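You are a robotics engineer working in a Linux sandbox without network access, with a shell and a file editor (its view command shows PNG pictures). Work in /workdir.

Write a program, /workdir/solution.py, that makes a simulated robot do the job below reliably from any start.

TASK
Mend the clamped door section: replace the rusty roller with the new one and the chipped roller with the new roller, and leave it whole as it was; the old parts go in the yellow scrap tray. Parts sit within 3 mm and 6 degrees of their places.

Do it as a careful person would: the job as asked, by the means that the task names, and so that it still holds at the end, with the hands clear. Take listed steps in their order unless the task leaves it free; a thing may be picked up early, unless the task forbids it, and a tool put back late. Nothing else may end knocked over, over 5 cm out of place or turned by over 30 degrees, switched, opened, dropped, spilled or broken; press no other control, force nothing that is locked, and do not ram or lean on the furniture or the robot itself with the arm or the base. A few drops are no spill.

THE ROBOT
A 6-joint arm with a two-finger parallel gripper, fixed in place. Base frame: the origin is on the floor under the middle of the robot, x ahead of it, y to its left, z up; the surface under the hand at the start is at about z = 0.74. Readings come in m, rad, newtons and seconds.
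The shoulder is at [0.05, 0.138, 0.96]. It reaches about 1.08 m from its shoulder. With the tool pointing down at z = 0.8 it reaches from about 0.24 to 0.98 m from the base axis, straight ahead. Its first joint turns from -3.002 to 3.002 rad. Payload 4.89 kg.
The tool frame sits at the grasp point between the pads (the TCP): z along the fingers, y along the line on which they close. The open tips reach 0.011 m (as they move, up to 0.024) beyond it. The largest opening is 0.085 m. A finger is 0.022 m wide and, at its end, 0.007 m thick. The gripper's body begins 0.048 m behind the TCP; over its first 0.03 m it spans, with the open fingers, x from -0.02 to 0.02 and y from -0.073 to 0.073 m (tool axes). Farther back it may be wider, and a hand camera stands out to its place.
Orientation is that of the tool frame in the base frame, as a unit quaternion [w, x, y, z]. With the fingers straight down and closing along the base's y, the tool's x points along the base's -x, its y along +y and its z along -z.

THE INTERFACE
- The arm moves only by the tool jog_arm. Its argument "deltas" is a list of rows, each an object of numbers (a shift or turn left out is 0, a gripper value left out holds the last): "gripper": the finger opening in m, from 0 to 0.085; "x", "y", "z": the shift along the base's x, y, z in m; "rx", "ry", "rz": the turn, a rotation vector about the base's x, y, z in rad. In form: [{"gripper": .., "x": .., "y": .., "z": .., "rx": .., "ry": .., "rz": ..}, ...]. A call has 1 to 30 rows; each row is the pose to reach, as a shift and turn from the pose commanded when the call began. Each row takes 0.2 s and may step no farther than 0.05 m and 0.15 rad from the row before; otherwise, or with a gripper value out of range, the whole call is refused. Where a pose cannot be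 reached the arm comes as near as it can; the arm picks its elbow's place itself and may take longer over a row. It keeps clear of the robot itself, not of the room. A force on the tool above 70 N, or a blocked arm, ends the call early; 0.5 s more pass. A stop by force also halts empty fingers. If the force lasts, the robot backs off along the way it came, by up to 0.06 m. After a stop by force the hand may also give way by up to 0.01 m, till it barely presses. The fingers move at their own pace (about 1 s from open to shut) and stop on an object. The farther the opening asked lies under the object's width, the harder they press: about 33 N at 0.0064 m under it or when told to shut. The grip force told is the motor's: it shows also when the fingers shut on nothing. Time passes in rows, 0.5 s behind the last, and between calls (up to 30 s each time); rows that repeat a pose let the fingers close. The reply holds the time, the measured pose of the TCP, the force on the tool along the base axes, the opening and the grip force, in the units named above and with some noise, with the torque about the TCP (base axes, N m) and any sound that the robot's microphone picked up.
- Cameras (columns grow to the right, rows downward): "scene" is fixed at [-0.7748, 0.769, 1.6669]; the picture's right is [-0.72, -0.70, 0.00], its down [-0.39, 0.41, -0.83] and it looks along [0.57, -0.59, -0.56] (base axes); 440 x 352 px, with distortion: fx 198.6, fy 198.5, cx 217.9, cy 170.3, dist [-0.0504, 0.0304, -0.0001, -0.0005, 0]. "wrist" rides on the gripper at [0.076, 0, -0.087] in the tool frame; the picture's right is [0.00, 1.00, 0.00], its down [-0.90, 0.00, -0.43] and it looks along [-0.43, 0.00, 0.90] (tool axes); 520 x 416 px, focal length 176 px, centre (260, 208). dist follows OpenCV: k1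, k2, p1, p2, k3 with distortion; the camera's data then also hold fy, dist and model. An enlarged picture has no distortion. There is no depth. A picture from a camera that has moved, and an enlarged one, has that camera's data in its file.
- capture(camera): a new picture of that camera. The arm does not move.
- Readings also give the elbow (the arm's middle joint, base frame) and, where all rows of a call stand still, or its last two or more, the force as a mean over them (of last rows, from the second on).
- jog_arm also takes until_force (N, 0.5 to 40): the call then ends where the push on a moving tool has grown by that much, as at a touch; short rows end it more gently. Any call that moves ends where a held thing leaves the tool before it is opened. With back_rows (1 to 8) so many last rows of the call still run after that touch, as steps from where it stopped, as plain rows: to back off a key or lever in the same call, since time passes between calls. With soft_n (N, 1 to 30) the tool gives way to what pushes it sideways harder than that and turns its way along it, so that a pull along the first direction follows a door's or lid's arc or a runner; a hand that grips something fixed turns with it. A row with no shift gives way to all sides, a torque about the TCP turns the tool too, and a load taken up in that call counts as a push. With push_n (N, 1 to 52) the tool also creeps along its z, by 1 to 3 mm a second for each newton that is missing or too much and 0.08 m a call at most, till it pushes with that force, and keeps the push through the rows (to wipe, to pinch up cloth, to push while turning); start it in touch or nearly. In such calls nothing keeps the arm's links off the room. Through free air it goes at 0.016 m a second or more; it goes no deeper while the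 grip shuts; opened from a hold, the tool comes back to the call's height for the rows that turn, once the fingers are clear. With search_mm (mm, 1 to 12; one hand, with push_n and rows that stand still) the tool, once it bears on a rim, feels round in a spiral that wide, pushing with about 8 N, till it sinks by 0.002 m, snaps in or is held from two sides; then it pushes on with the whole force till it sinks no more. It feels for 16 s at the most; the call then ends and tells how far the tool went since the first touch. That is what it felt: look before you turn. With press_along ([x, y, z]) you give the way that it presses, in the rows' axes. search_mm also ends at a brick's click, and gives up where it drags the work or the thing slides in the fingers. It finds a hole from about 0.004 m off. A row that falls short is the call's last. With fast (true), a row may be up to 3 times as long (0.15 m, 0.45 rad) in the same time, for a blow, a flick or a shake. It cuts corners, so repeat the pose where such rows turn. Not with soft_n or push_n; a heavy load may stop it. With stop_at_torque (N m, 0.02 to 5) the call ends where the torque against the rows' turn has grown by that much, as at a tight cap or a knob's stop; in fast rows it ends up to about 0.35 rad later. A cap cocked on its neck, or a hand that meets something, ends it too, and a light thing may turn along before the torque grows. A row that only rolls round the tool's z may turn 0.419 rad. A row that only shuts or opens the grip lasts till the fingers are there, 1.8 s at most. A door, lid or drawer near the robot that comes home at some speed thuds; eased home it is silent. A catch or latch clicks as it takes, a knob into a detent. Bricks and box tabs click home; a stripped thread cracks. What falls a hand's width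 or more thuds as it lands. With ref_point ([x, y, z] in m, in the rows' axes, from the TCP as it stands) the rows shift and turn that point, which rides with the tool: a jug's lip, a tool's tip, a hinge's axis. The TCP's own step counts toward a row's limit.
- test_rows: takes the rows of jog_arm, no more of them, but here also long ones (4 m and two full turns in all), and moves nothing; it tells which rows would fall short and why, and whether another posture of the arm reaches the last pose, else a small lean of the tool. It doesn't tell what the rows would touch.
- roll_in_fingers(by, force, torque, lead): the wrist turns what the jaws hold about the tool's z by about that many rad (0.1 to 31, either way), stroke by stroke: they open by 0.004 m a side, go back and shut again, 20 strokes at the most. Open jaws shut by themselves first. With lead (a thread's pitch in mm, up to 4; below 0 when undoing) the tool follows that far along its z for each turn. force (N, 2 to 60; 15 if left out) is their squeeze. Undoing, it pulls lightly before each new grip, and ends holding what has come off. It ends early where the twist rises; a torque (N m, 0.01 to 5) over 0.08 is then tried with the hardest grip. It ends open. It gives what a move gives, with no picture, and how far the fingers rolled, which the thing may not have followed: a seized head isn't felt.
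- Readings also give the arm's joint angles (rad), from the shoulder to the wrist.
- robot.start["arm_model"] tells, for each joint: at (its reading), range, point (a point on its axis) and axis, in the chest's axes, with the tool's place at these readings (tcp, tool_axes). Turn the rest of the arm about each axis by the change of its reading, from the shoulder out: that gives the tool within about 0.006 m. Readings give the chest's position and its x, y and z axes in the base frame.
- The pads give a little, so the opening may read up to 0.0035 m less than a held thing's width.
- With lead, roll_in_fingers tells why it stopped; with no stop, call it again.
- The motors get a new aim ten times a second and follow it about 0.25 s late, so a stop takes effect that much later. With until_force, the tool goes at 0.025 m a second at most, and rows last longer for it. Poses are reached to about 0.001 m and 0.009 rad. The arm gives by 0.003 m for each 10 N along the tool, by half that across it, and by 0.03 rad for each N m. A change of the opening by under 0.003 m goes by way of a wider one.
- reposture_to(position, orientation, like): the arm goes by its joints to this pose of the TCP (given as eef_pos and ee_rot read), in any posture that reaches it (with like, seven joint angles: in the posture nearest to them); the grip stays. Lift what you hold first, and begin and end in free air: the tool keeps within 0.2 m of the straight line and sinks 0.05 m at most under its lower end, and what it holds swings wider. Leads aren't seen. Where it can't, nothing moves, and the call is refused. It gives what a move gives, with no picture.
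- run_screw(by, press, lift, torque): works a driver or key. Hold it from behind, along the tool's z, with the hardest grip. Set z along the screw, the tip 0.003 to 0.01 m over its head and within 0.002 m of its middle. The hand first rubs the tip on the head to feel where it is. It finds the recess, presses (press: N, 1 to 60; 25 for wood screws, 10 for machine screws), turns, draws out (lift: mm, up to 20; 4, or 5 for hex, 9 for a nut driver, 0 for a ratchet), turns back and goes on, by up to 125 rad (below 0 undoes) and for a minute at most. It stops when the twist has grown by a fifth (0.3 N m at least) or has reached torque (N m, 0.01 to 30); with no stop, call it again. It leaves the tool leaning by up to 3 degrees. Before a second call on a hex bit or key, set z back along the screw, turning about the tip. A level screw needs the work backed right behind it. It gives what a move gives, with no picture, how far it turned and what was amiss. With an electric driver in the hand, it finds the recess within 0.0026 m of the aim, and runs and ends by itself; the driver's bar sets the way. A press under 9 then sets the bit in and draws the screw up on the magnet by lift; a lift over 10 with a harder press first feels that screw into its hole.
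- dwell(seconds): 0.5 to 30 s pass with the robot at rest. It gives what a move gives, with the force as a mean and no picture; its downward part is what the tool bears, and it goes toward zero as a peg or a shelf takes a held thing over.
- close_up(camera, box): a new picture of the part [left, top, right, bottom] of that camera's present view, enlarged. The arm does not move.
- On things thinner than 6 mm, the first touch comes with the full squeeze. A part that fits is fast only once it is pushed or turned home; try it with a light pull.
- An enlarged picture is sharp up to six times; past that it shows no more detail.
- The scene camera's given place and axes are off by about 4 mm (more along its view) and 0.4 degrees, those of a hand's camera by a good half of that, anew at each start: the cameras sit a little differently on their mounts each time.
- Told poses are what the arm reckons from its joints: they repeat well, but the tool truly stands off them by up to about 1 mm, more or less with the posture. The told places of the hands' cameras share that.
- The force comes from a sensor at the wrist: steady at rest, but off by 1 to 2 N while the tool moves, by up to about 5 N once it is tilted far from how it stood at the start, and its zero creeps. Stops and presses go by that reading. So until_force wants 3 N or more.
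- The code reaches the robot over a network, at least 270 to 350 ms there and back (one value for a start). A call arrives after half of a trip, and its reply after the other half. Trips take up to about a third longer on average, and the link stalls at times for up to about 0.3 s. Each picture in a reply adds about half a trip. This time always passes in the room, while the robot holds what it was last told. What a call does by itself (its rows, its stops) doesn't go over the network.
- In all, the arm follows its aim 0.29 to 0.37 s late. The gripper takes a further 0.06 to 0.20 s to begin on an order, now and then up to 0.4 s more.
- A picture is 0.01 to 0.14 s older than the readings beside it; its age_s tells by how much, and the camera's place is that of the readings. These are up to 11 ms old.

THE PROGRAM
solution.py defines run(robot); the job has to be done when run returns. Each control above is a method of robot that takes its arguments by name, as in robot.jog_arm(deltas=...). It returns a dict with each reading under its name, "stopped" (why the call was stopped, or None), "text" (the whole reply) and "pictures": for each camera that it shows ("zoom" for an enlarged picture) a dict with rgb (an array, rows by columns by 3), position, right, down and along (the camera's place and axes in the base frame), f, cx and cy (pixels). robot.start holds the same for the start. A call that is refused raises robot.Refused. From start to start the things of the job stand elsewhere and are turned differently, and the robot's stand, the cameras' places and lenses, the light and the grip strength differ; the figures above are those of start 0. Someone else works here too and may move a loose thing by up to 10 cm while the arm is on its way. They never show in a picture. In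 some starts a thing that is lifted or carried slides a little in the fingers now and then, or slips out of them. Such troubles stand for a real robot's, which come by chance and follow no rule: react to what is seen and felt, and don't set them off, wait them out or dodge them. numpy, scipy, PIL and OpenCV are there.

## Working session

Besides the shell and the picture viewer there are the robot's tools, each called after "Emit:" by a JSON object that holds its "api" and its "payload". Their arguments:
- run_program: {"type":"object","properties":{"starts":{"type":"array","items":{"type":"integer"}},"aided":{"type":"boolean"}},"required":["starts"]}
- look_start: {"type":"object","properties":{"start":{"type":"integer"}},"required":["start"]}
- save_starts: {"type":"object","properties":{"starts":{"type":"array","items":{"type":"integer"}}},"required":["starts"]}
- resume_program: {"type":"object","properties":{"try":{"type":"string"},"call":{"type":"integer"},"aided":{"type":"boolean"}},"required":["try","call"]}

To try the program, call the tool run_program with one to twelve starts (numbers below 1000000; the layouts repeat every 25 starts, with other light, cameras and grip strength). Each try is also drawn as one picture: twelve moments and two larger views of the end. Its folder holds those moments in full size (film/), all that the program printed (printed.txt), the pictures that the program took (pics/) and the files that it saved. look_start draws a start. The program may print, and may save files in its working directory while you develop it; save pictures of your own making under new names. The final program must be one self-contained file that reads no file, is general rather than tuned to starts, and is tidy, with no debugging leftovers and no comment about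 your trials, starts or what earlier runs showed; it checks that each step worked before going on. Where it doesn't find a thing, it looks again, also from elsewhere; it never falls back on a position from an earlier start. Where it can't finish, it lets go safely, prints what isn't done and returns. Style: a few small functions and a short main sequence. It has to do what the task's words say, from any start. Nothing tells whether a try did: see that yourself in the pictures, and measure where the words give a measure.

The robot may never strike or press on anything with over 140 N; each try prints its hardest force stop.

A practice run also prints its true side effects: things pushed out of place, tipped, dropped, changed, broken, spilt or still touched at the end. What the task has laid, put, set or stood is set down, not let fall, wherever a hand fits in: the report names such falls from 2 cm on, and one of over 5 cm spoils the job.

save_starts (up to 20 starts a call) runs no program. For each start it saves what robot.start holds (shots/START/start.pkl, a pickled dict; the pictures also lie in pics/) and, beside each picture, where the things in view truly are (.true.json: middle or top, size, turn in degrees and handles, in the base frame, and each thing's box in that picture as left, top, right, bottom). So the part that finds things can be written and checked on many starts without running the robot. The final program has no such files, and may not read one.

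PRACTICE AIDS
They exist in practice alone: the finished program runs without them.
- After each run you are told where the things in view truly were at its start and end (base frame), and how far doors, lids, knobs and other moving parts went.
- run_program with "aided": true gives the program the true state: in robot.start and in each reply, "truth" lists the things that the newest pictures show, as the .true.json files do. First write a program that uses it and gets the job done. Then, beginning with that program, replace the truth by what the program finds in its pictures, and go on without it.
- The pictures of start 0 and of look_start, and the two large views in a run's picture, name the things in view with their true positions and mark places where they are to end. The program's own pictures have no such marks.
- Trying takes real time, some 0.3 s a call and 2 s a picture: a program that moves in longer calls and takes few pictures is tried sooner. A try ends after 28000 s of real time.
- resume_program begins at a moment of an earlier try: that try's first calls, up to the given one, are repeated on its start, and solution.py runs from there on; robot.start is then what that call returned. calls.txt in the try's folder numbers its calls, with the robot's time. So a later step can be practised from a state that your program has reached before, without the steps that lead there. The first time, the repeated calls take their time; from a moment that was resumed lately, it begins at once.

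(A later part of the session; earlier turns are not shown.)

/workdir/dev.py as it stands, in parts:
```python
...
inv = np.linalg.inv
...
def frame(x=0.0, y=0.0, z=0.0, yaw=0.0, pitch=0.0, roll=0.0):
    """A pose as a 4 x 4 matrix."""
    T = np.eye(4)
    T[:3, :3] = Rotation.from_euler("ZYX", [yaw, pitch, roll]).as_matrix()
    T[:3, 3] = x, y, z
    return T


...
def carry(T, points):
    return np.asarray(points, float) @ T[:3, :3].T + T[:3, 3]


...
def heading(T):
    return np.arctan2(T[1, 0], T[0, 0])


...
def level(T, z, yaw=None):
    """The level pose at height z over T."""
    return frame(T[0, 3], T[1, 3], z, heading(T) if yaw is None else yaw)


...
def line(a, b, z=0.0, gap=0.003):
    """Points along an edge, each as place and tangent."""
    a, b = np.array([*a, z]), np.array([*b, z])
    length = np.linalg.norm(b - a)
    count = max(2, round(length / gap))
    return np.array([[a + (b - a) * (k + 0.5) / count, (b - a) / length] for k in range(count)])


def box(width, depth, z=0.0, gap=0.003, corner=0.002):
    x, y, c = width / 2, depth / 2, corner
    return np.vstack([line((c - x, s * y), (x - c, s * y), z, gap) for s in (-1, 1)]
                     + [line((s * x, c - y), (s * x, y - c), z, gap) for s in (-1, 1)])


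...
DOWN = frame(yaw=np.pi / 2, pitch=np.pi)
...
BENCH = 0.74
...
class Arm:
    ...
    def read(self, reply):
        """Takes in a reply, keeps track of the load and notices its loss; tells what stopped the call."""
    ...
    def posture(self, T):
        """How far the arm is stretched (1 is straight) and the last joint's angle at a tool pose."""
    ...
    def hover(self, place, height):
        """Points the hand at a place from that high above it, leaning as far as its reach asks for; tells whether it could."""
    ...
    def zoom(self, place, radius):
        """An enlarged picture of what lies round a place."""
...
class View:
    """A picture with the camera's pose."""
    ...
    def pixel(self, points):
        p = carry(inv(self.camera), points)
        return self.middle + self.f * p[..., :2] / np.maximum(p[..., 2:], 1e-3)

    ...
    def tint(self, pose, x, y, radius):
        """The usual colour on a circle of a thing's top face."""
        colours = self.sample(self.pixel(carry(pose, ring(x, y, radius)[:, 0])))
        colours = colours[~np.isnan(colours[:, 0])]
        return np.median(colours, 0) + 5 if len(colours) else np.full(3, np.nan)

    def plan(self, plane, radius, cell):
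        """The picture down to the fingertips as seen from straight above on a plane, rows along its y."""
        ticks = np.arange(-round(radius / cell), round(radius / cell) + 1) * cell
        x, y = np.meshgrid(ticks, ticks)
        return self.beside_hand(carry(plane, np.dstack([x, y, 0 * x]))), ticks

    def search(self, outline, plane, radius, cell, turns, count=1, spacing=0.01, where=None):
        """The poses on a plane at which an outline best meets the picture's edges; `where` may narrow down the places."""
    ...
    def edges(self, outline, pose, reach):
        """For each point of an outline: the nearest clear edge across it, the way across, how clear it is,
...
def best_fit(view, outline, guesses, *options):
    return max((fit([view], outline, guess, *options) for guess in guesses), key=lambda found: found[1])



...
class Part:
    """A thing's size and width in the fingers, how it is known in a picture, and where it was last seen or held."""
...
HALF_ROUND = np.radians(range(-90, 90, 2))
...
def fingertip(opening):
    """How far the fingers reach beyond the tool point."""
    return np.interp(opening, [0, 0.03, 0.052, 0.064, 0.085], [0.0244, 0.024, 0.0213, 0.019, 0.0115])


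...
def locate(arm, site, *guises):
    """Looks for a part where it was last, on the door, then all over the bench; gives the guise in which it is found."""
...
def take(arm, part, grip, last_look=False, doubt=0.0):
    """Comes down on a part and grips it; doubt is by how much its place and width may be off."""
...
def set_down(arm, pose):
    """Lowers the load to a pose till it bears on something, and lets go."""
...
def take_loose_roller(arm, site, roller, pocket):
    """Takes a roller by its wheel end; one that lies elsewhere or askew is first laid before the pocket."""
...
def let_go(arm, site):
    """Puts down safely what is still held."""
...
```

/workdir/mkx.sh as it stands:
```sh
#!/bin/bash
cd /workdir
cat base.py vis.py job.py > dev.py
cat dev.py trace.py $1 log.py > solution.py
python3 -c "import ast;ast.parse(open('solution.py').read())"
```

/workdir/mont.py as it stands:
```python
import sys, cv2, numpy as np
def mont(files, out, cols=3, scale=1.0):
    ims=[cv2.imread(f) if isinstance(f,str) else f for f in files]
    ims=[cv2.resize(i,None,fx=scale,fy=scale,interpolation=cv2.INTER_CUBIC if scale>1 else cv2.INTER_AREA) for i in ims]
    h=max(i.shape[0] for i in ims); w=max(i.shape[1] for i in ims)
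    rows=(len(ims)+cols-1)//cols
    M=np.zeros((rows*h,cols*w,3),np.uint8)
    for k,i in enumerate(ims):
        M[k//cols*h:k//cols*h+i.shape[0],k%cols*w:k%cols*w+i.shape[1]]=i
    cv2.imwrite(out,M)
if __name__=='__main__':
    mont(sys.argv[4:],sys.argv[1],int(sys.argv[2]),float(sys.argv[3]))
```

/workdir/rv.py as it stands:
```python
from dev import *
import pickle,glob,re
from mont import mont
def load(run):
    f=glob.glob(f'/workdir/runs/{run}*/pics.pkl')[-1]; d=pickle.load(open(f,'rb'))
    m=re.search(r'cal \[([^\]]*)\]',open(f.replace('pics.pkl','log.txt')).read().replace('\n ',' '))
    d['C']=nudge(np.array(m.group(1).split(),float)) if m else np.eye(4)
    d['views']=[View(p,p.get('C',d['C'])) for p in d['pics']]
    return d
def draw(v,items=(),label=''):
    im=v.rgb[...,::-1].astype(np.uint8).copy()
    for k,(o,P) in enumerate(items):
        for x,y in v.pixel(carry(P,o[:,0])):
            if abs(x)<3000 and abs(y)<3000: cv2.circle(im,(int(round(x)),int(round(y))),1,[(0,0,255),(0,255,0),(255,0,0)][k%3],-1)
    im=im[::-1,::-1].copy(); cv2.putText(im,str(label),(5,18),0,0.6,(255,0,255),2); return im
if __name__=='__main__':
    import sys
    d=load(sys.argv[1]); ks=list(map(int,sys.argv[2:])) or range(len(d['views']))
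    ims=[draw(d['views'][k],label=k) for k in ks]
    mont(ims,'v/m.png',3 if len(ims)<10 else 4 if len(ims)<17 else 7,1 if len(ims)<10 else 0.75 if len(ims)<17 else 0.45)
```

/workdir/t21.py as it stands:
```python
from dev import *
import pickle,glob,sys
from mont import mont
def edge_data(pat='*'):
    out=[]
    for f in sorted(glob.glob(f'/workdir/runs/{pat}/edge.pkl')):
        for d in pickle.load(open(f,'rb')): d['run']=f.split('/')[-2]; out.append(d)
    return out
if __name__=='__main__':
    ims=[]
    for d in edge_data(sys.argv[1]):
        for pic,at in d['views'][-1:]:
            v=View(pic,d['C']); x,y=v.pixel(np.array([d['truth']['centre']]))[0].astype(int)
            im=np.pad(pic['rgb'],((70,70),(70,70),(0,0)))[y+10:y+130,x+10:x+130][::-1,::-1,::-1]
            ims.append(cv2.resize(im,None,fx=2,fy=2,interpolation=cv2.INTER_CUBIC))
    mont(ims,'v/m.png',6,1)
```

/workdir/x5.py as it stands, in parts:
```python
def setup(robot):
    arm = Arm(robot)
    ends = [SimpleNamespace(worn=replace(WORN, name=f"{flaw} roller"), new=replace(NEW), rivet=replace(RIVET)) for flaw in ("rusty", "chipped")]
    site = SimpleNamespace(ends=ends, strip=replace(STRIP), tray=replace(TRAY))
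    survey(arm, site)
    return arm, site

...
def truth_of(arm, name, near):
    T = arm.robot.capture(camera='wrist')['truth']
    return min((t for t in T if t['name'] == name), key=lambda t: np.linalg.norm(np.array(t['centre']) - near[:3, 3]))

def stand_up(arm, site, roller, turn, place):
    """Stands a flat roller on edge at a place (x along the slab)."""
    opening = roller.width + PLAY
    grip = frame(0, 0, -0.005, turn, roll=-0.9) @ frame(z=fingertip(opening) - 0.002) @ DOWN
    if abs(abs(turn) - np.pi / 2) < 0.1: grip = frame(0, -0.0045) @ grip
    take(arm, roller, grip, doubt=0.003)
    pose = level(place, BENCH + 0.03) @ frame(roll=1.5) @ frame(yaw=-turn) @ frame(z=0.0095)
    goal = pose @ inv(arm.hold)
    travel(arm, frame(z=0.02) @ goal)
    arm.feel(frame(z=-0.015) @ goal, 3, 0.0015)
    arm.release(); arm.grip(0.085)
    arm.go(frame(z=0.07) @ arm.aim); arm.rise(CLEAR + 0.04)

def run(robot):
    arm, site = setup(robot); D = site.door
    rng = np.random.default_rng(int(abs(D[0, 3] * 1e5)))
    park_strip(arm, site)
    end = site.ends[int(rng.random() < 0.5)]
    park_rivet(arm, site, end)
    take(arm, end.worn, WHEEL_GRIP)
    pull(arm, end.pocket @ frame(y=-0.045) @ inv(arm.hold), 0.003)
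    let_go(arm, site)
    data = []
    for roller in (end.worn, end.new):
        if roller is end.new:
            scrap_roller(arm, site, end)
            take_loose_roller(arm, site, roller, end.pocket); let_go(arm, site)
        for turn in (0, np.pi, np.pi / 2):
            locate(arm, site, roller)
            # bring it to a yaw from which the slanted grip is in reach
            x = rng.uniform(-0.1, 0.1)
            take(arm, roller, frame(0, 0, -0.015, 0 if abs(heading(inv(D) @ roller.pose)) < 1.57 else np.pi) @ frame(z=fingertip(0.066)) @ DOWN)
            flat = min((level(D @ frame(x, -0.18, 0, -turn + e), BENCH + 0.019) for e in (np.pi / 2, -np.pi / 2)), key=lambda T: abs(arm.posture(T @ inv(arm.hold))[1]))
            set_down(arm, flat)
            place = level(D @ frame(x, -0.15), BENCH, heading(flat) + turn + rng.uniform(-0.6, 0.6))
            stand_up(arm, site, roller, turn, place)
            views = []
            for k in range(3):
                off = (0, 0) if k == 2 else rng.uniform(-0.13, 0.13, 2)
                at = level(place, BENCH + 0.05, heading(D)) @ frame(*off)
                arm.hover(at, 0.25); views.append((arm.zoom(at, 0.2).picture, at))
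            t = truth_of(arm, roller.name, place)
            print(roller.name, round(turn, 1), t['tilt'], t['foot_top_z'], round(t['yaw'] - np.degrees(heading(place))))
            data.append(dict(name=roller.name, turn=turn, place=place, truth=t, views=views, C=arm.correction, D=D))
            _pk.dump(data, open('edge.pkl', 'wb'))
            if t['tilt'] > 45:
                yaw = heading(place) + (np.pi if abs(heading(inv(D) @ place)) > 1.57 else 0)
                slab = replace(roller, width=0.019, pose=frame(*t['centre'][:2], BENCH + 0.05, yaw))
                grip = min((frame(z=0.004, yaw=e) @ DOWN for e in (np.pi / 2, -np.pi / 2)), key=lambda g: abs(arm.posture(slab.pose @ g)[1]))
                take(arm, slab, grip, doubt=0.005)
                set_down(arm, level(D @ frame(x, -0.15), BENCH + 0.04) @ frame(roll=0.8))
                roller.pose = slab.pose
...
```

View /workdir/v/m.png

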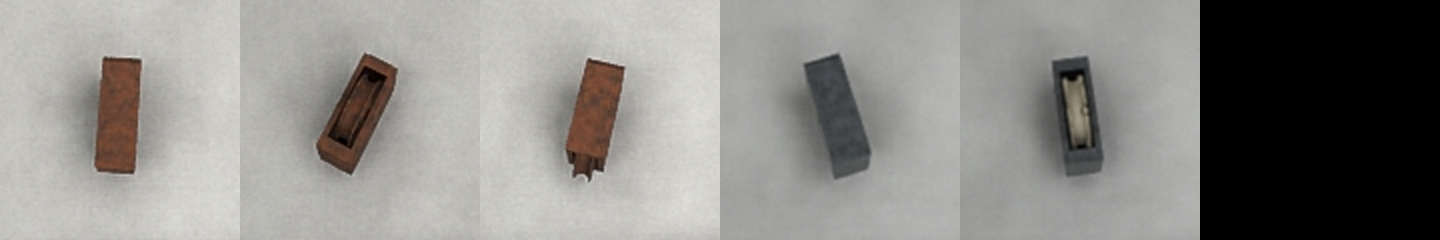

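```bash
cd /workdir && python3 - <<'E'
s=open('x5.py').read()
i=s.index('def run(robot):')
s=s[:i]+'''def run(robot):
    arm, site = setup(robot); D = site.door
    rng = np.random.default_rng(int(abs(D[0, 3] * 1e5)))
    end = site.ends[0]; roller = end.new
    take_loose_roller(arm, site, roller, end.pocket); let_go(arm, site)
    data = []
    for turn in (0, np.pi, np.pi / 2, 0):
        locate(arm, site, roller)
        x = rng.uniform(-0.1, 0.1)
        take(arm, roller, frame(0, 0, -0.015, 0 if abs(heading(inv(D) @ roller.pose)) < 1.57 else np.pi) @ frame(z=fingertip(0.066)) @ DOWN)
        flat = min((level(D @ frame(x, -0.15, 0, -turn + e), BENCH + 0.019) for e in (np.pi / 2, -np.pi / 2)), key=lambda T: abs(arm.posture(T @ inv(arm.hold))[1]))
        set_down(arm, flat)
        place = level(D @ frame(x, -0.12), BENCH, heading(flat) + turn + rng.uniform(-0.6, 0.6))
        stand_up(arm, site, roller, turn, place, 0.3 * (turn == 0) * rng.choice([-1, 1]))
        views = []
        for k in range(6):
            off = (0, 0) if k > 2 else rng.uniform(-0.13, 0.13, 2)
            at = level(place, BENCH + 0.05, heading(D) + rng.uniform(-1.5, 1.5)) @ frame(*off)
            if arm.hover(at, 0.25): views.append((arm.zoom(at, 0.2).picture, at))
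        t = truth_of(arm, roller.name, place)
        print(round(turn, 1), t['tilt'], t['foot_top_z'], round(t['yaw'] - np.degrees(heading(place))))
        data.append(dict(name=roller.name, turn=turn, place=place, truth=t, views=views, C=arm.correction, D=D))
        _pk.dump(data, open('edge.pkl', 'wb'))
        if t['tilt'] > 45:
            slab = replace(roller, width=0.019, pose=frame(*t['centre'][:2], BENCH + 0.05, heading(place)))
            grip = min((frame(z=0.0, yaw=e) @ DOWN for e in (np.pi / 2, -np.pi / 2)), key=lambda g: abs(arm.posture(slab.pose @ g)[1]))
            take(arm, slab, grip, doubt=0.005)
            set_down(arm, level(D @ frame(x, -0.12), BENCH + 0.04) @ frame(roll=0.8))
            roller.pose = slab.pose
            print('   laid', truth_of(arm, roller.name, place)['tilt'])
'''
s=s.replace("def stand_up(arm, site, roller, turn, place):","def stand_up(arm, site, roller, turn, place, tip=0):")
s=s.replace("level(place, BENCH + 0.03) @ frame(roll=1.5)","level(place, BENCH + 0.03) @ frame(pitch=tip, roll=1.5)")
s=s.replace("grip = frame(0, -0.0045) @ grip","grip = frame(0, -0.0035) @ grip").replace("take(arm, roller, grip, doubt=0.003)","take(arm, roller, grip, doubt=0.007)")
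s=s.replace("fingertip(opening) - 0.002","fingertip(opening + 0.014) - 0.001")
open('x5.py','w').write(s)
E
./mkx.sh x5.py
```

```text
(no output)
```

Emit:
{"api": "run_program", "payload": {"starts": [171,172,173,174], "aided": true}}

```text
start 171: the program ran to its end; ended at 164 s after 80 calls; force stops 0; side effects: wr roller is still touched; picture: runs/034_start171/film.png
truly, at the start (base frame, m): new roller middle [0.473, 0.704, 0.749], turned -123.0 degrees; new roller middle [0.479, 0.275, 0.749], turned 134.0 degrees; cover strip middle [0.64, 0.4, 0.799], turned -45.0 degrees; rusty roller middle [0.516, 0.509, 0.777], turned -45.0 degrees; chipped roller middle [0.749, 0.275, 0.777], turned -45.0 degrees; yellow scrap tray top [0.884, 0.137, 0.744], turned -63.0 degrees
truly, at the end (base frame, m): new roller middle [0.528, 0.333, 0.749], turned -135.0 degrees; new roller middle [0.487, 0.283, 0.749], turned 142.0 degrees; cover strip middle [0.64, 0.4, 0.799], turned -45.0 degrees; rusty roller middle [0.516, 0.509, 0.777], turned -45.0 degrees; yellow scrap tray top [0.884, 0.137, 0.744], turned -63.0 degrees; new roller wheel middle [0.495, 0.293, 0.749], turned to -4.2 degrees (shut 0.0, open 360.0); new roller wheel middle [0.518, 0.343, 0.749], turned to -0.7 degrees (shut 0.0, open 360.0); rusty roller wheel middle [0.506, 0.499, 0.777], turned to 0.0 degrees (shut 0.0, open 360.0); yellow scrap tray middle [0.884, 0.137, 0.755], turned -63.0 degrees
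truly, parts that move: rusty roller wheel turns from 0 (shut) to 360 (open) degrees: 0 at the start, 0 to 0 on the way, 0 at the end; chipped roller wheel turns from 0 (shut) to 360 (open) degrees: 0 at the start, 0 to 0 on the way, 0 at the end; new roller wheel turns from 0 (shut) to 360 (open) degrees: 0 at the start, -10.4 to 0 on the way, -0.7 at the end; new roller wheel turns from 0 (shut) to 360 (open) degrees: 0 at the start, 0 to 0 on the way, 0 at the end; new roller wheel turns from 0 (shut) to 360 (open) degrees: 0 at the start, 0 to 0 on the way, 0 at the end; new roller wheel turns from 0 (shut) to 360 (open) degrees: -10.3 at the start, -10.3 to -10.3 on the way, -10.3 at the end; new roller wheel turns from 0 (shut) to 360 (open) degrees: -10.4 at the start, -10.4 to -10.4 on the way, -10.4 at the end; new roller wheel turns from 0 (shut) to 360 (open) degrees: -10.4 at the start, -10.4 to -10.4 on the way, -10.4 at the end
CRASH <run_path>.Miss: the new roller is not in the fingers

start 172: the program ran to its end; ended at 610 s after 281 calls; force stops 0; side effects: none; picture: runs/034_start172/film.png
truly, at the start (base frame, m): new roller middle [0.497, 0.784, 0.749], turned -16.0 degrees; new roller middle [0.666, 0.7, 0.749], turned -161.0 degrees; cover strip middle [0.711, 0.47, 0.799], turned -45.0 degrees; rusty roller middle [0.587, 0.579, 0.777], turned -45.0 degrees; chipped roller middle [0.82, 0.346, 0.777], turned -45.0 degrees; yellow scrap tray top [1.035, 0.303, 0.744], turned -77.0 degrees; rusty roller wheel middle [0.577, 0.57, 0.777], turned to 0.0 degrees (shut 0.0, open 360.0)
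truly, at the end (base frame, m): new roller middle [0.497, 0.784, 0.749], turned -16.0 degrees; new roller middle [0.649, 0.356, 0.749], turned 121.0 degrees; cover strip middle [0.711, 0.47, 0.799], turned -45.0 degrees; rusty roller middle [0.587, 0.579, 0.777], turned -45.0 degrees; chipped roller middle [0.82, 0.346, 0.777], turned -45.0 degrees; yellow scrap tray top [1.035, 0.303, 0.744], turned -77.0 degrees; new roller wheel middle [0.66, 0.363, 0.749], turned to -20.2 degrees (shut 0.0, open 360.0); chipped roller wheel middle [0.81, 0.337, 0.777], turned to 0.0 degrees (shut 0.0, open 360.0); rusty roller wheel middle [0.577, 0.57, 0.777], turned to 0.0 degrees (shut 0.0, open 360.0); yellow scrap tray middle [1.035, 0.303, 0.755], turned -77.0 degrees; leaflet middle [0.905, 0.702, 0.875], turned -47.0 degrees
truly, parts that move: rusty roller wheel turns from 0 (shut) to 360 (open) degrees: 0 at the start, 0 to 0 on the way, 0 at the end; chipped roller wheel turns from 0 (shut) to 360 (open) degrees: 0 at the start, 0 to 0 on the way, 0 at the end; new roller wheel turns from 0 (shut) to 360 (open) degrees: 0 at the start, -20.2 to 0 on the way, -20.2 at the end; new roller wheel turns from 0 (shut) to 360 (open) degrees: 0 at the start, 0 to 0 on the way, 0 at the end; new roller wheel turns from 0 (shut) to 360 (open) degrees: 0 at the start, 0 to 0 on the way, 0 at the end; new roller wheel turns from 0 (shut) to 360 (open) degrees: 0 at the start, 0 to 0 on the way, 0 at the end; new roller wheel turns from 0 (shut) to 360 (open) degrees: -11.7 at the start, -11.7 to -11.7 on the way, -11.7 at the end; new roller wheel turns from 0 (shut) to 360 (open) degrees: -11.7 at the start, -11.7 to -11.7 on the way, -11.7 at the end
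0 90 [0.74, 0.801] 1
   laid 180
3.1 90 [0.74, 0.785] 0
   laid 0
1.6 90 [0.74, 0.792] -5
   laid 180
0 90 [0.74, 0.801] 179
   laid 0

start 173: the program ran to its end; ended at 256 s after 123 calls; force stops 0; side effects: none; picture: runs/034_start173/film.png
truly, at the start (base frame, m): new roller middle [0.617, 0.733, 0.749], turned -151.0 degrees; new roller middle [0.534, 0.768, 0.749], turned 40.0 degrees; cover strip middle [0.675, 0.506, 0.799], turned -45.0 degrees; rusty roller middle [0.551, 0.615, 0.777], turned -45.0 degrees; chipped roller middle [0.785, 0.381, 0.777], turned -45.0 degrees; yellow scrap tray top [0.953, 0.293, 0.744], turned -8.0 degrees; rusty roller wheel middle [0.542, 0.605, 0.777], turned to 0.0 degrees (shut 0.0, open 360.0)
truly, at the end (base frame, m): new roller middle [0.617, 0.733, 0.749], turned -151.0 degrees; new roller middle [0.593, 0.394, 0.749], turned -57.0 degrees; cover strip middle [0.675, 0.506, 0.799], turned -45.0 degrees; rusty roller middle [0.551, 0.615, 0.777], turned -45.0 degrees; chipped roller middle [0.785, 0.381, 0.777], turned -45.0 degrees; yellow scrap tray top [0.953, 0.293, 0.744], turned -8.0 degrees; new roller wheel middle [0.604, 0.402, 0.749], turned to 4.7 degrees (shut 0.0, open 360.0); chipped roller wheel middle [0.775, 0.372, 0.777], turned to 0.0 degrees (shut 0.0, open 360.0); rusty roller wheel middle [0.542, 0.605, 0.777], turned to 0.0 degrees (shut 0.0, open 360.0); new roller wheel middle [0.611, 0.745, 0.749], turned to 0.0 degrees (shut 0.0, open 360.0); yellow scrap tray middle [0.953, 0.293, 0.755], turned -8.0 degrees; leaflet middle [0.914, 0.683, 0.875], turned -49.0 degrees
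truly, parts that move: rusty roller wheel turns from 0 (shut) to 360 (open) degrees: 0 at the start, 0 to 0 on the way, 0 at the end; chipped roller wheel turns from 0 (shut) to 360 (open) degrees: 0 at the start, 0 to 0 on the way, 0 at the end; new roller wheel turns from 0 (shut) to 360 (open) degrees: 0 at the start, 0 to 0 on the way, 0 at the end; new roller wheel turns from 0 (shut) to 360 (open) degrees: 0 at the start, 0 to 0 on the way, 0 at the end; new roller wheel turns from 0 (shut) to 360 (open) degrees: 0 at the start, -0.2 to 17.9 on the way, 10.6 at the end; new roller wheel turns from 0 (shut) to 360 (open) degrees: 9.4 at the start, 9.4 to 9.4 on the way, 9.4 at the end; new roller wheel turns from 0 (shut) to 360 (open) degrees: 9.4 at the start, 9.4 to 9.4 on the way, 9.4 at the end; new roller wheel turns from 0 (shut) to 360 (open) degrees: 9.3 at the start, 9.3 to 9.3 on the way, 9.3 at the end
0 90 [0.74, 0.801] 2
   laid 180
CRASH <run_path>.Miss: the new roller slipped out of the fingers

start 174: the program ran to its end; ended at 225 s after 108 calls; force stops 0; side effects: none; picture: runs/034_start174/film.png
truly, at the start (base frame, m): new roller middle [0.649, 0.395, 0.749], turned 127.0 degrees; new roller middle [0.541, 0.74, 0.749], turned 162.0 degrees; cover strip middle [0.746, 0.506, 0.799], turned -45.0 degrees; rusty roller middle [0.622, 0.615, 0.777], turned -45.0 degrees; yellow scrap tray top [0.975, 0.273, 0.744], turned -38.0 degrees; rusty roller wheel middle [0.612, 0.606, 0.777], turned to 0.0 degrees (shut 0.0, open 360.0)
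truly, at the end (base frame, m): new roller middle [0.649, 0.394, 0.749], turned 128.0 degrees; new roller middle [0.64, 0.483, 0.749], turned -132.0 degrees; cover strip middle [0.746, 0.506, 0.799], turned -45.0 degrees; rusty roller middle [0.622, 0.615, 0.777], turned -45.0 degrees; chipped roller middle [0.855, 0.382, 0.777], turned -45.0 degrees; yellow scrap tray top [0.975, 0.273, 0.744], turned -38.0 degrees; new roller wheel middle [0.65, 0.474, 0.749], turned to 7.7 degrees (shut 0.0, open 360.0); new roller wheel middle [0.66, 0.402, 0.749], turned to -0.2 degrees (shut 0.0, open 360.0); rusty roller wheel middle [0.612, 0.606, 0.777], turned to 0.0 degrees (shut 0.0, open 360.0); chipped roller wheel middle [0.846, 0.372, 0.777], turned to 0.0 degrees (shut 0.0, open 360.0); leaflet middle [0.888, 0.662, 0.875], turned -55.0 degrees; yellow scrap tray middle [0.975, 0.273, 0.755], turned -38.0 degrees
truly, parts that move: rusty roller wheel turns from 0 (shut) to 360 (open) degrees: 0 at the start, 0 to 0 on the way, 0 at the end; chipped roller wheel turns from 0 (shut) to 360 (open) degrees: 0 at the start, 0 to 0 on the way, 0 at the end; new roller wheel turns from 0 (shut) to 360 (open) degrees: 0 at the start, -0.2 to 0 on the way, -0.2 at the end; new roller wheel turns from 0 (shut) to 360 (open) degrees: 0 at the start, 0 to 0 on the way, 0 at the end; new roller wheel turns from 0 (shut) to 360 (open) degrees: 0 at the start, -19.2 to 0 on the way, -19.1 at the end; new roller wheel turns from 0 (shut) to 360 (open) degrees: -19.2 at the start, -19.2 to -19.1 on the way, -19.2 at the end; new roller wheel turns from 0 (shut) to 360 (open) degrees: -19.1 at the start, -19.1 to -19.1 on the way, -19.1 at the end; new roller wheel turns from 0 (shut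) to 360 (open) degrees: -19.1 at the start, -19.2 to -19.1 on the way, -19.2 at the end
0 180 [0.74, 0.759] 8
CRASH <run_path>.Miss: the new roller is not in the fingers
```

```bash
cd /workdir && cat > t21b.py <<'E'
from t21 import *
ims=[]
for d in edge_data('034*'):
    if d['truth']['tilt']!=90: continue
    for pic,at in d['views'][:6]:
        v=View(pic,d['C']); x,y=v.pixel(np.array([d['truth']['centre']]))[0].astype(int)
        im=np.pad(pic['rgb'],((170,170),(170,170),(0,0)))[y+120:y+220,x+120:x+220][::-1,::-1,::-1]
        ims.append(cv2.resize(im,None,fx=2,fy=2,interpolation=cv2.INTER_CUBIC))
mont(ims,'v/m.png',6,1)
E
python3 t21b.py
```

```text
(no output)
```

View /workdir/v/m.png

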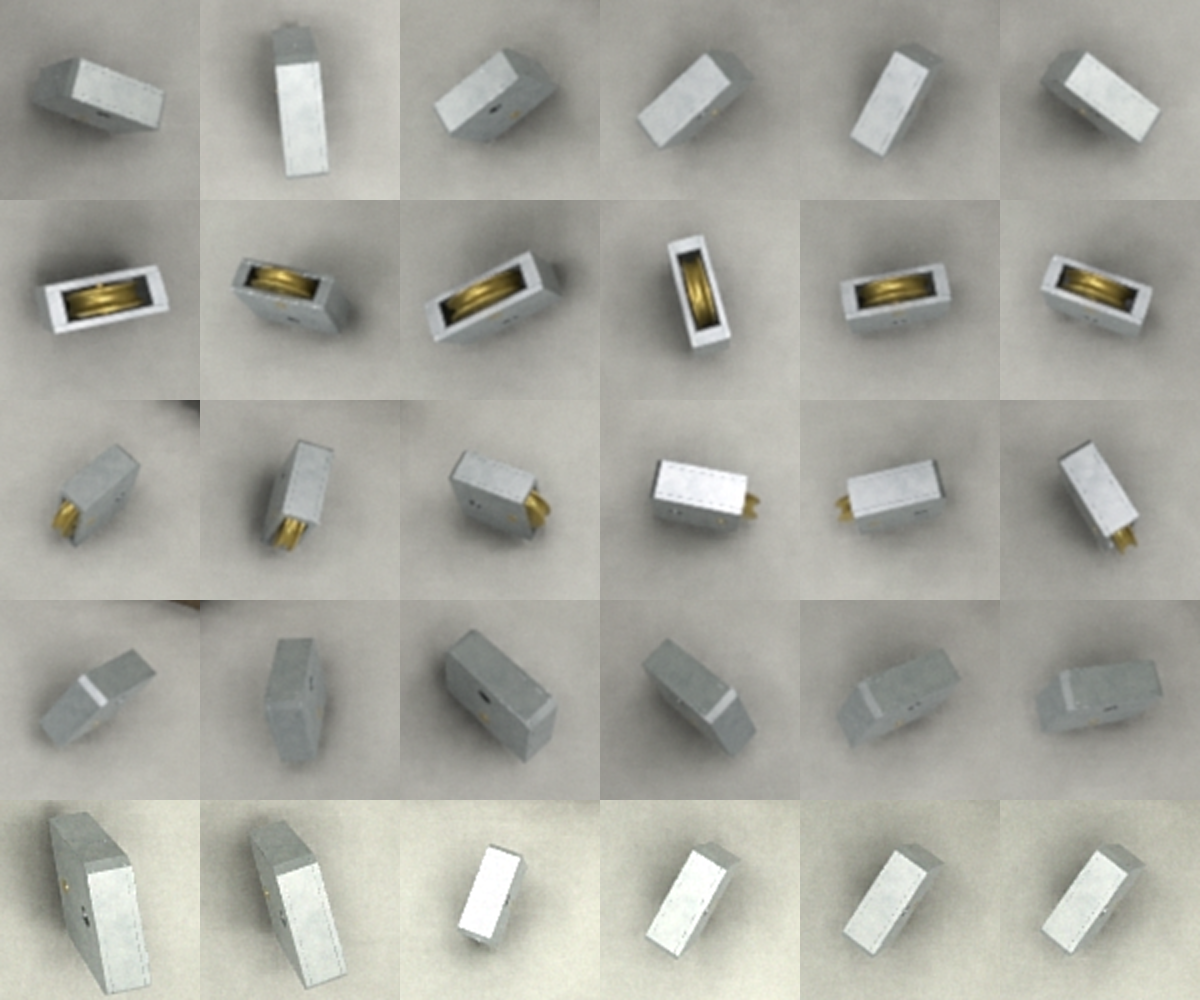

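```bash
cd /workdir && cat > t22.py <<'E'
from t21 import *
import rv
from multiprocessing import Pool
L=float(sys.argv[1]) if len(sys.argv)>1 else 0.047
SL=Part("slab",(0.05,0.019,0.05),0.019,np.vstack([box(L,0.019,gap=0.0015,corner=0.001)]),cell=0.0015,spacing=0.04,turns=HALF_ROUND[::2],share=0.0)
def cands(view,near,part=SL,radius=0.22):
    return [best_fit(view, part.outline, [guess @ frame(y=k * part.cell) for k in (0, -2, 2)], 2 * part.cell, part.free)
             for guess in view.search(part.outline, near, radius, part.cell, part.turns, 6, part.spacing, part.where)]
def one(job):
    v,at,c,yaw,tag,D=job
    out=[]
    for k,(P,s) in enumerate(cands(v,at)):
        d=np.linalg.norm(P[:2,3]-c[:2]) if c is not None else 9
        out.append((k,d,s,P,v.tint(P,0,0,0.006)/np.median(v.rgb,(0,1))))
    return out
if __name__=='__main__':
    jobs=[]
    for d in edge_data('03[3-9]*'):
        if d['truth']['tilt']!=90: continue
        for pic,at in d['views']: jobs.append((View(pic,d['C']),at,np.array(d['truth']['centre']),np.radians(d['truth']['yaw']),d['run'][-3:]+d['name'][:3]+'%.0f'%d['turn'],d['D']))
    d=rv.load('032_start163')
    for k in range(24,52):
        p=d['pics'][k]
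        if abs(p['T'][2,3]-1.04)<0.003: jobs.append((d['views'][k],level(p['T'],BENCH+0.05,heading(d['D'])),np.array([0.438,0.687]),np.radians(108),'163_%d'%k,d['D']))
    with Pool(8) as p: R=p.map(one,jobs)
    for j,r in zip(jobs,R):
        t=[x for x in r if x[1]<0.03]; f=[x for x in r if x[1]>=0.03 and x[2]>0.6]
        s='%s off%.2f '%(j[4],np.linalg.norm(j[1][:2,3]-j[2][:2]))
        for k,dd,sh,P,c in t:
            e=carry(inv(P),np.r_[j[2][:2],0.79])
            s+='T k%d s%.2f e(%.0f %.0f) a%.0f '%(k,sh,e[0]*1e3,e[1]*1e3,np.degrees((heading(P)-j[3]+np.pi/4)%(np.pi/2)-np.pi/4))
        s+=' | '+' '.join('%.2f(%.2f %.2f)'%(x[2],*carry(inv(j[5]),x[3][:3,3])[:2]) for x in f)
        print(s)
E
python3 t22.py
```

```text
169rus0 off0.09 T k0 s0.93 e(-3 1) a-0  | 0.86(-0.16 -0.24) 0.70(-0.15 -0.35) 0.80(0.06 -0.23) 0.87(-0.03 -0.25) 0.85(-0.10 -0.25)
169rus0 off0.10 T k0 s0.94 e(17 0) a-0  | 0.71(-0.15 -0.35) 0.90(-0.16 -0.25) 0.64(-0.19 -0.35) 0.67(-0.06 -0.35) 0.85(-0.06 -0.25)
169rus0 off0.00 T k0 s0.96 e(-2 0) a0  | 0.80(-0.26 -0.08) 0.77(-0.16 -0.23) 0.92(-0.29 -0.09) 0.87(0.11 -0.23) 0.81(0.05 -0.03)
169rus3 off0.06 T k0 s0.77 e(-1 5) a2  | 0.87(0.15 -0.24) 0.85(-0.15 -0.24) 0.85(-0.04 -0.25) 0.79(-0.13 -0.24) 0.83(-0.08 -0.24)
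169rus3 off0.10 T k0 s0.96 e(1 -1) a-0  | 0.95(0.19 0.06) 0.80(-0.09 0.05) 0.71(0.13 0.05) 0.78(-0.10 -0.03) 0.83(-0.22 0.00)
169rus3 off0.00 T k0 s0.78 e(3 3) a0  | 0.89(0.14 -0.23) 0.89(-0.15 -0.24) 0.86(0.10 -0.22) 0.79(0.03 -0.23) 0.84(-0.01 -0.23)
169rus2 off0.11 T k0 s0.97 e(-1 -1) a0  | 0.79(-0.26 -0.06) 0.88(-0.10 0.04) 0.82(0.00 0.05) 0.76(0.06 0.05) 0.77(-0.22 0.05)
169rus2 off0.11 T k0 s0.88 e(-1 -1) a-0  | 0.84(0.22 0.00) 0.87(0.23 0.03) 0.74(-0.01 0.05) 0.75(0.11 -0.03) 0.74(0.02 0.05)
169rus2 off0.01 T k0 s0.96 e(1 -0) a0  | 0.75(0.14 -0.24) 0.88(-0.15 -0.24) 0.77(0.06 -0.04) 0.84(-0.10 -0.03) 0.75(0.04 -0.23)
170chi0 off0.11 T k0 s0.90 e(3 -1) a1 T k1 s0.72 e(-13 26) a-5  | 0.85(-0.17 -0.25) 0.90(0.06 -0.24) 0.82(-0.03 -0.25) 0.85(0.02 -0.23)
170chi0 off0.08 T k4 s0.88 e(-2 0) a0  | 0.87(-0.10 -0.03) 0.82(-0.16 -0.23) 0.80(0.00 -0.03) 0.82(0.04 -0.03) 0.84(0.05 -0.23)
170chi0 off0.00 T k0 s0.93 e(3 1) a0  | 0.86(-0.26 -0.08) 0.82(-0.16 -0.24) 0.77(-0.16 -0.04) 0.84(-0.29 -0.09)
170chi3 off0.11 T k0 s0.84 e(-6 2) a1  | 0.87(0.14 -0.25) 0.90(-0.16 -0.25) 0.66(-0.12 -0.35) 0.64(-0.09 -0.35) 0.65(-0.03 -0.35)
170chi3 off0.12 T k0 s0.90 e(-12 1) a1  | 0.85(-0.15 -0.25) 0.87(0.14 -0.25) 0.75(-0.08 -0.24)
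170chi3 off0.00 T k0 s0.97 e(1 1) a0  | 0.75(-0.26 -0.08) 0.85(-0.16 -0.24) 0.72(0.14 -0.22) 0.81(-0.16 -0.04) 0.61(0.06 -0.04)
172new0 off0.04 T k0 s0.97 e(-6 -1) a-4  | 0.89(-0.03 0.03) 0.86(-0.17 0.03) 0.88(-0.17 0.00) 0.86(-0.11 -0.02) 0.75(-0.12 0.03)
172new0 off0.07 T k0 s0.97 e(-6 -0) a0  | 0.92(0.12 0.03) 0.91(-0.18 0.03) 0.88(-0.01 0.03) 0.77(-0.26 -0.06) 0.92(-0.12 0.03)
172new0 off0.09 T k0 s0.91 e(9 -2) a10  | 0.88(0.01 0.03) 0.87(0.17 0.03) 0.86(0.14 0.03) 0.62(0.10 -0.02) 0.62(0.06 -0.02)
172new0 off0.00 T k0 s0.96 e(7 -1) a5  | 0.70(-0.01 0.03) 0.90(-0.10 -0.02) 0.89(0.09 -0.02) 0.94(-0.04 -0.02) 0.85(0.01 -0.02)
172new0 off0.00 T k0 s1.00 e(7 -1) a3  | 0.90(-0.10 -0.02) 0.90(0.09 -0.02) 0.91(-0.04 -0.02) 0.70(-0.02 0.03) 0.90(0.02 -0.02)
172new0 off0.00 T k0 s0.98 e(-7 -1) a-3  | 0.69(-0.18 0.03) 0.89(-0.17 0.01) 0.91(-0.10 -0.02) 0.80(-0.02 -0.02)
172new3 off0.11 T k0 s0.91 e(-1 -0) a-0  | 0.94(-0.10 -0.02) 0.75(-0.04 0.03) 0.91(-0.05 -0.02)
172new3 off0.14 T k0 s0.78 e(4 3) a-1  | 0.64(0.06 0.05) 0.89(0.17 0.01) 0.79(0.01 0.03) 0.72(0.17 -0.02) 0.87(-0.05 -0.01)
172new3 off0.12 T k0 s0.91 e(-3 3) a0  | 0.75(0.01 0.03) 0.65(0.10 0.04) 0.87(0.17 0.00) 0.65(0.06 0.04)
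172new3 off0.00 T k0 s0.86 e(-4 -0) a-0  | 0.89(-0.10 -0.02) 0.87(-0.04 -0.02) 0.65(-0.04 0.03)
172new3 off0.00 T k0 s0.86 e(3 2) a0  | 0.67(0.12 0.03) 0.90(0.10 -0.02) 0.93(-0.10 -0.02) 0.92(-0.06 -0.02)
172new3 off0.00 T k0 s0.87 e(-2 2) a0  | 0.89(0.01 0.03) 0.90(0.12 0.03) 0.88(-0.12 0.03) 0.79(0.10 -0.02) 0.89(0.08 -0.02)
172new2 off0.12  | 0.73(0.10 -0.03) 0.68(-0.03 -0.45) 0.70(-0.00 -0.42) 0.64(-0.03 -0.41) 0.66(0.04 -0.41) 0.69(0.14 -0.05)
172new2 off0.13 T k0 s0.89 e(-0 -0) a4 T k1 s0.60 e(20 -20) a6  | 
172new2 off0.12 T k2 s0.83 e(-0 -1) a4  | 0.93(-0.17 -0.01) 0.82(-0.11 -0.03) 0.88(-0.03 -0.01) 0.81(-0.04 0.03)
172new2 off0.00 T k0 s0.99 e(-0 -1) a4 T k1 s0.75 e(-4 18) a4  | 0.87(-0.02 0.03) 0.92(-0.15 0.03) 0.78(0.09 -0.02) 0.78(-0.10 -0.02)
172new2 off0.00 T k0 s0.98 e(1 -1) a5  | 0.90(0.01 0.03) 0.87(0.15 0.03) 0.70(0.10 -0.02) 0.83(-0.08 -0.02)
172new2 off0.00 T k0 s0.99 e(0 -0) a4  | 0.93(-0.10 -0.02) 0.88(-0.17 0.01) 0.65(-0.12 0.03) 0.61(-0.03 0.03)
172new0 off0.15 T k1 s0.77 e(-10 -2) a-5  | 0.78(0.02 -0.14) 0.61(-0.07 -0.41)
172new0 off0.11 T k2 s0.81 e(-3 -1) a-4  | 0.80(-0.06 -0.05) 0.89(-0.01 -0.04)
172new0 off0.12 T k0 s0.90 e(9 -2) a7  | 0.91(-0.10 0.05) 0.79(0.09 0.05) 0.67(-0.12 0.02) 0.78(-0.04 0.03) 0.73(-0.00 0.03)
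172new0 off0.00 T k0 s0.92 e(7 -1) a3  | 0.93(0.01 0.03) 0.91(-0.13 0.03) 0.87(-0.03 0.03) 0.90(0.12 0.03) 0.82(-0.10 -0.02)
172new0 off0.00  | 0.91(0.10 -0.02) 0.87(0.17 0.01) 0.73(0.12 0.03) 0.89(0.01 -0.02) 0.89(0.07 -0.02) 0.67(0.22 0.00)
172new0 off0.00  | 0.71(0.12 0.03) 0.90(0.10 -0.02) 0.87(0.17 0.01) 0.70(0.04 0.03) 0.87(0.01 -0.02)
173new0 off0.16  | 0.70(0.16 -0.02) 0.92(0.18 -0.00) 0.92(-0.10 0.05) 0.91(-0.18 -0.00) 0.83(-0.12 0.03) 0.80(-0.17 0.03)
173new0 off0.11 T k0 s0.97 e(-7 0) a-4  | 0.89(-0.18 -0.00) 0.91(0.18 -0.00) 0.78(0.16 -0.02) 0.77(0.14 0.03) 0.76(0.01 0.03)
173new0 off0.11 T k0 s0.88 e(10 -2) a3  | 0.69(-0.15 -0.35) 0.62(0.19 -0.35)
173new0 off0.00 T k0 s1.00 e(8 -2) a2  | 0.90(0.10 -0.02) 0.93(0.01 -0.02) 0.94(0.17 0.01) 0.63(0.15 0.03) 0.95(-0.06 -0.03)
173new0 off0.00 T k0 s1.00 e(8 -2) a3  | 0.96(0.10 -0.02) 0.94(0.01 -0.02) 0.95(0.17 0.01) 0.96(-0.01 -0.02) 0.77(0.12 0.03)
173new0 off0.00 T k0 s1.00 e(8 -2) a3  | 0.94(0.17 0.01) 0.94(0.01 -0.02) 0.92(0.10 -0.02) 0.68(0.15 0.03) 0.61(0.12 0.03)
163_24 off0.02 T k1 s0.92 e(7 -1) a5  | 0.90(-0.12 0.19) 0.92(-0.08 0.17) 0.75(-0.31 -0.04) 0.80(-0.10 0.05) 0.66(-0.19 0.15)
163_25 off0.16  | 0.78(-0.01 0.05) 0.70(-0.27 -0.06) 0.66(-0.18 -0.12) 0.79(-0.33 -0.06) 0.65(-0.18 -0.14) 0.83(-0.07 0.05)
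163_26 off0.05 T k0 s0.95 e(7 -1) a5  | 0.67(-0.40 0.19) 0.61(-0.14 0.06) 0.84(-0.11 0.19) 0.64(-0.33 -0.02) 0.76(-0.19 0.14)
163_27 off0.24  | 0.86(-0.18 -0.23) 0.83(-0.13 -0.22) 0.70(-0.34 -0.10) 0.83(-0.31 -0.09) 0.76(-0.20 -0.14) 0.70(-0.19 -0.16)
163_28 off0.23  | 0.90(-0.17 -0.03) 0.90(-0.11 -0.03) 0.87(-0.20 -0.03) 0.90(-0.01 -0.03) 0.87(-0.16 -0.22) 0.84(-0.34 -0.07)
163_34 off0.62  | 0.66(0.28 0.09) 0.90(0.32 0.10) 0.76(0.18 0.03) 0.64(0.37 0.10) 0.75(0.30 -0.01) 0.73(0.36 0.13)
163_37 off0.62  | 0.64(0.28 0.02) 0.62(0.28 0.09) 0.76(0.32 0.06) 0.91(0.32 0.10) 0.64(0.37 0.01) 0.66(0.36 0.13)
163_38 off0.06 T k0 s0.87 e(8 -0) a1  | 0.76(-0.07 0.05) 0.82(-0.10 0.05) 0.89(-0.13 0.18) 0.75(-0.18 0.18) 0.89(-0.08 0.17)
163_39 off0.16  | 0.75(0.06 0.05) 0.71(-0.27 -0.06) 0.76(-0.01 0.05) 0.82(-0.33 -0.06) 0.71(-0.08 0.05) 0.77(-0.15 0.05)
163_40 off0.05 T k3 s0.91 e(6 -1) a5  | 0.64(-0.14 0.06) 0.83(-0.11 0.19) 0.78(-0.41 0.19) 0.79(-0.14 0.17) 0.64(-0.33 -0.01)
163_41 off0.30  | 0.71(-0.08 0.05) 0.71(0.08 0.05) 0.87(0.12 0.03) 0.85(-0.15 0.18) 0.73(0.01 0.05) 0.89(-0.09 0.17)
163_42 off0.24  | 0.75(-0.18 -0.23) 0.86(-0.34 -0.10) 0.80(-0.13 -0.22) 0.82(-0.31 -0.09) 0.73(-0.32 -0.07) 0.63(-0.48 -0.08)
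163_43 off0.38  | 0.77(-0.15 -0.24) 0.72(0.15 -0.23) 0.74(-0.10 -0.23) 0.76(0.00 -0.23) 0.70(-0.03 -0.22) 0.73(0.04 -0.23)
163_44 off0.63  | 0.72(0.28 0.08) 0.69(0.28 0.02) 0.81(0.18 0.03) 0.91(0.32 0.10) 0.74(0.33 0.06) 0.70(0.37 0.10)
163_45 off0.67  | 0.89(0.18 -0.23) 0.87(0.13 -0.23) 0.66(0.11 -0.06)
163_46 off0.17 T k0 s0.66 e(-11 -28) a-4 T k1 s0.92 e(4 1) a-5  | 0.90(-0.09 0.17) 0.86(-0.13 0.17) 0.62(-0.03 0.07) 0.66(-0.37 0.25)
163_47 off0.17 T k5 s0.88 e(3 -2) a8  | 0.67(-0.22 0.00) 0.72(-0.31 -0.06) 0.74(-0.34 -0.06) 0.77(-0.26 -0.06) 0.61(-0.03 0.05)
163_48 off0.21  | 0.70(-0.66 0.19) 0.90(-0.41 0.33) 0.74(-0.68 0.19) 0.84(-0.68 0.16) 0.90(-0.51 0.29) 0.80(-0.63 0.16)
163_49 off0.23  | 0.80(-0.69 -0.04) 0.77(-0.69 -0.06) 0.74(-0.39 -0.06) 0.69(-0.35 -0.08) 0.69(-0.35 -0.03) 0.72(-0.33 -0.06)
163_50 off0.47  | 0.60(0.35 0.10) 0.63(0.27 0.10) 0.78(0.31 0.12) 0.90(0.11 0.27) 0.89(0.19 0.28) 0.62(0.03 0.06)
163_51 off0.48  | 0.60(0.37 0.00) 0.80(0.27 0.01) 0.69(0.24 0.00) 0.62(0.25 0.05) 0.79(0.28 -0.02)
```

```bash
cd /workdir && cat > t23.py <<'E'
from t21 import *
import rv,time,os
from multiprocessing import Pool
SL=Part("slab",(0.05,0.019,0.05),0.019,np.vstack([box(0.047,0.019,gap=0.0015,corner=0.001)]),cell=0.0015,spacing=0.05,turns=HALF_ROUND[::2],share=0.0)
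def edge_amount(view,pose,o,reach): return view.edges(o,pose,reach)[2].mean()
BEY=[np.vstack([line((s*0.047,y),(s*0.07,y)) for y in (-0.0095,0.0095)]) for s in (-1,1)]
def islands(plan):
    grey=np.log(np.nan_to_num(plan,nan=0).mean(2)+20)
    e=(ndimage.gaussian_gradient_magnitude(grey,0.7)>0.035).astype(float)
    return ndimage.uniform_filter(e,46)*46**2/(ndimage.uniform_filter(e,70)*70**2+1)
def one(job):
    v,at,c,yaw,tag,D=job; part=SL; out=[]
    for k,g in enumerate(v.search(part.outline, at, 0.22, part.cell, part.turns, 20, part.spacing, None)):
        P,s=best_fit(v, part.outline, [g @ frame(y=j * part.cell) for j in (0, -2, 2)], 2 * part.cell, part.free)
        d=np.linalg.norm(P[:2,3]-c[:2])
        pl,_=v.plan(P,0.06,0.0015); isl=islands(pl)[40,40]
        ends=min(edge_amount(v,P,line((x,-0.008),(x,0.008),gap=0.001),0.005) for x in (-0.0235,0.0235))
        out.append(dict(k=k,d=d,s=s,P=P,bey=max(edge_amount(v,P,o,0.004) for o in BEY),isl=isl,ends=ends,tint=v.tint(P,0,0,0.006)/np.median(v.rgb,(0,1)),tag=tag,D=D,at=at))
    return out
def jobs_():
    jobs=[]
    for d in edge_data('03[3-9]*'):
        if d['truth']['tilt']!=90: continue
        for pic,at in d['views']: jobs.append((View(pic,d['C']),at,np.array(d['truth']['centre']),np.radians(d['truth']['yaw']),d['run'][-3:]+d['name'][:3]+'%.0f'%d['turn'],d['D']))
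    d=rv.load('032_start163')
    for k in range(24,54):
        p=d['pics'][k]
        if abs(p['T'][2,3]-1.04)<0.003: jobs.append((d['views'][k],level(p['T'],BENCH+0.05,heading(d['D'])),np.array([0.438,0.687]),np.radians(108),'163_%d'%k,d['D']))
    return jobs
if __name__=='__main__':
    jobs=jobs_(); t=time.time()
    with Pool(8) as p: R=p.map(one,jobs)
    print(time.time()-t,len(jobs),os.cpu_count())
    pickle.dump(R,open('t23.pkl','wb'))
    T=[x for r in R for x in r if x['d']<0.016]; F=[x for r in R for x in r if x['d']>0.04 and x['s']>0.72]
    for key in ('k','s','bey','isl','ends'):
        print(key,'true',np.round(np.percentile([x[key] for x in T],[0,5,10,50,90,95,100]),2),'false',np.round(np.percentile([x[key] for x in F],[0,2,5,10,50,90,95,98,100]),2))
    print(len(T),len(F))
E
python3 t23.py
```

```text
55.96897554397583 68 2
k true [ 0.   0.   0.   0.   4.9  9.  10. ] false [ 0.  0.  1.  1.  5. 13. 15. 17. 19.]
s true [0.72 0.78 0.8  0.91 0.99 1.   1.  ] false [0.72 0.73 0.73 0.74 0.82 0.91 0.93 0.95 1.  ]
bey true [0.13 0.23 0.23 0.33 0.46 0.53 0.68] false [0.   0.18 0.35 0.5  0.96 1.   1.   1.   1.  ]
isl true [0.37 0.59 0.64 0.91 1.   1.   1.  ] false [0.   0.38 0.43 0.46 0.59 0.72 0.75 0.77 0.81]
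ends true [0.24 0.49 0.73 0.97 0.99 0.99 1.  ] false [0.   0.   0.16 0.39 0.72 0.94 0.98 1.   1.  ]
52 460
```

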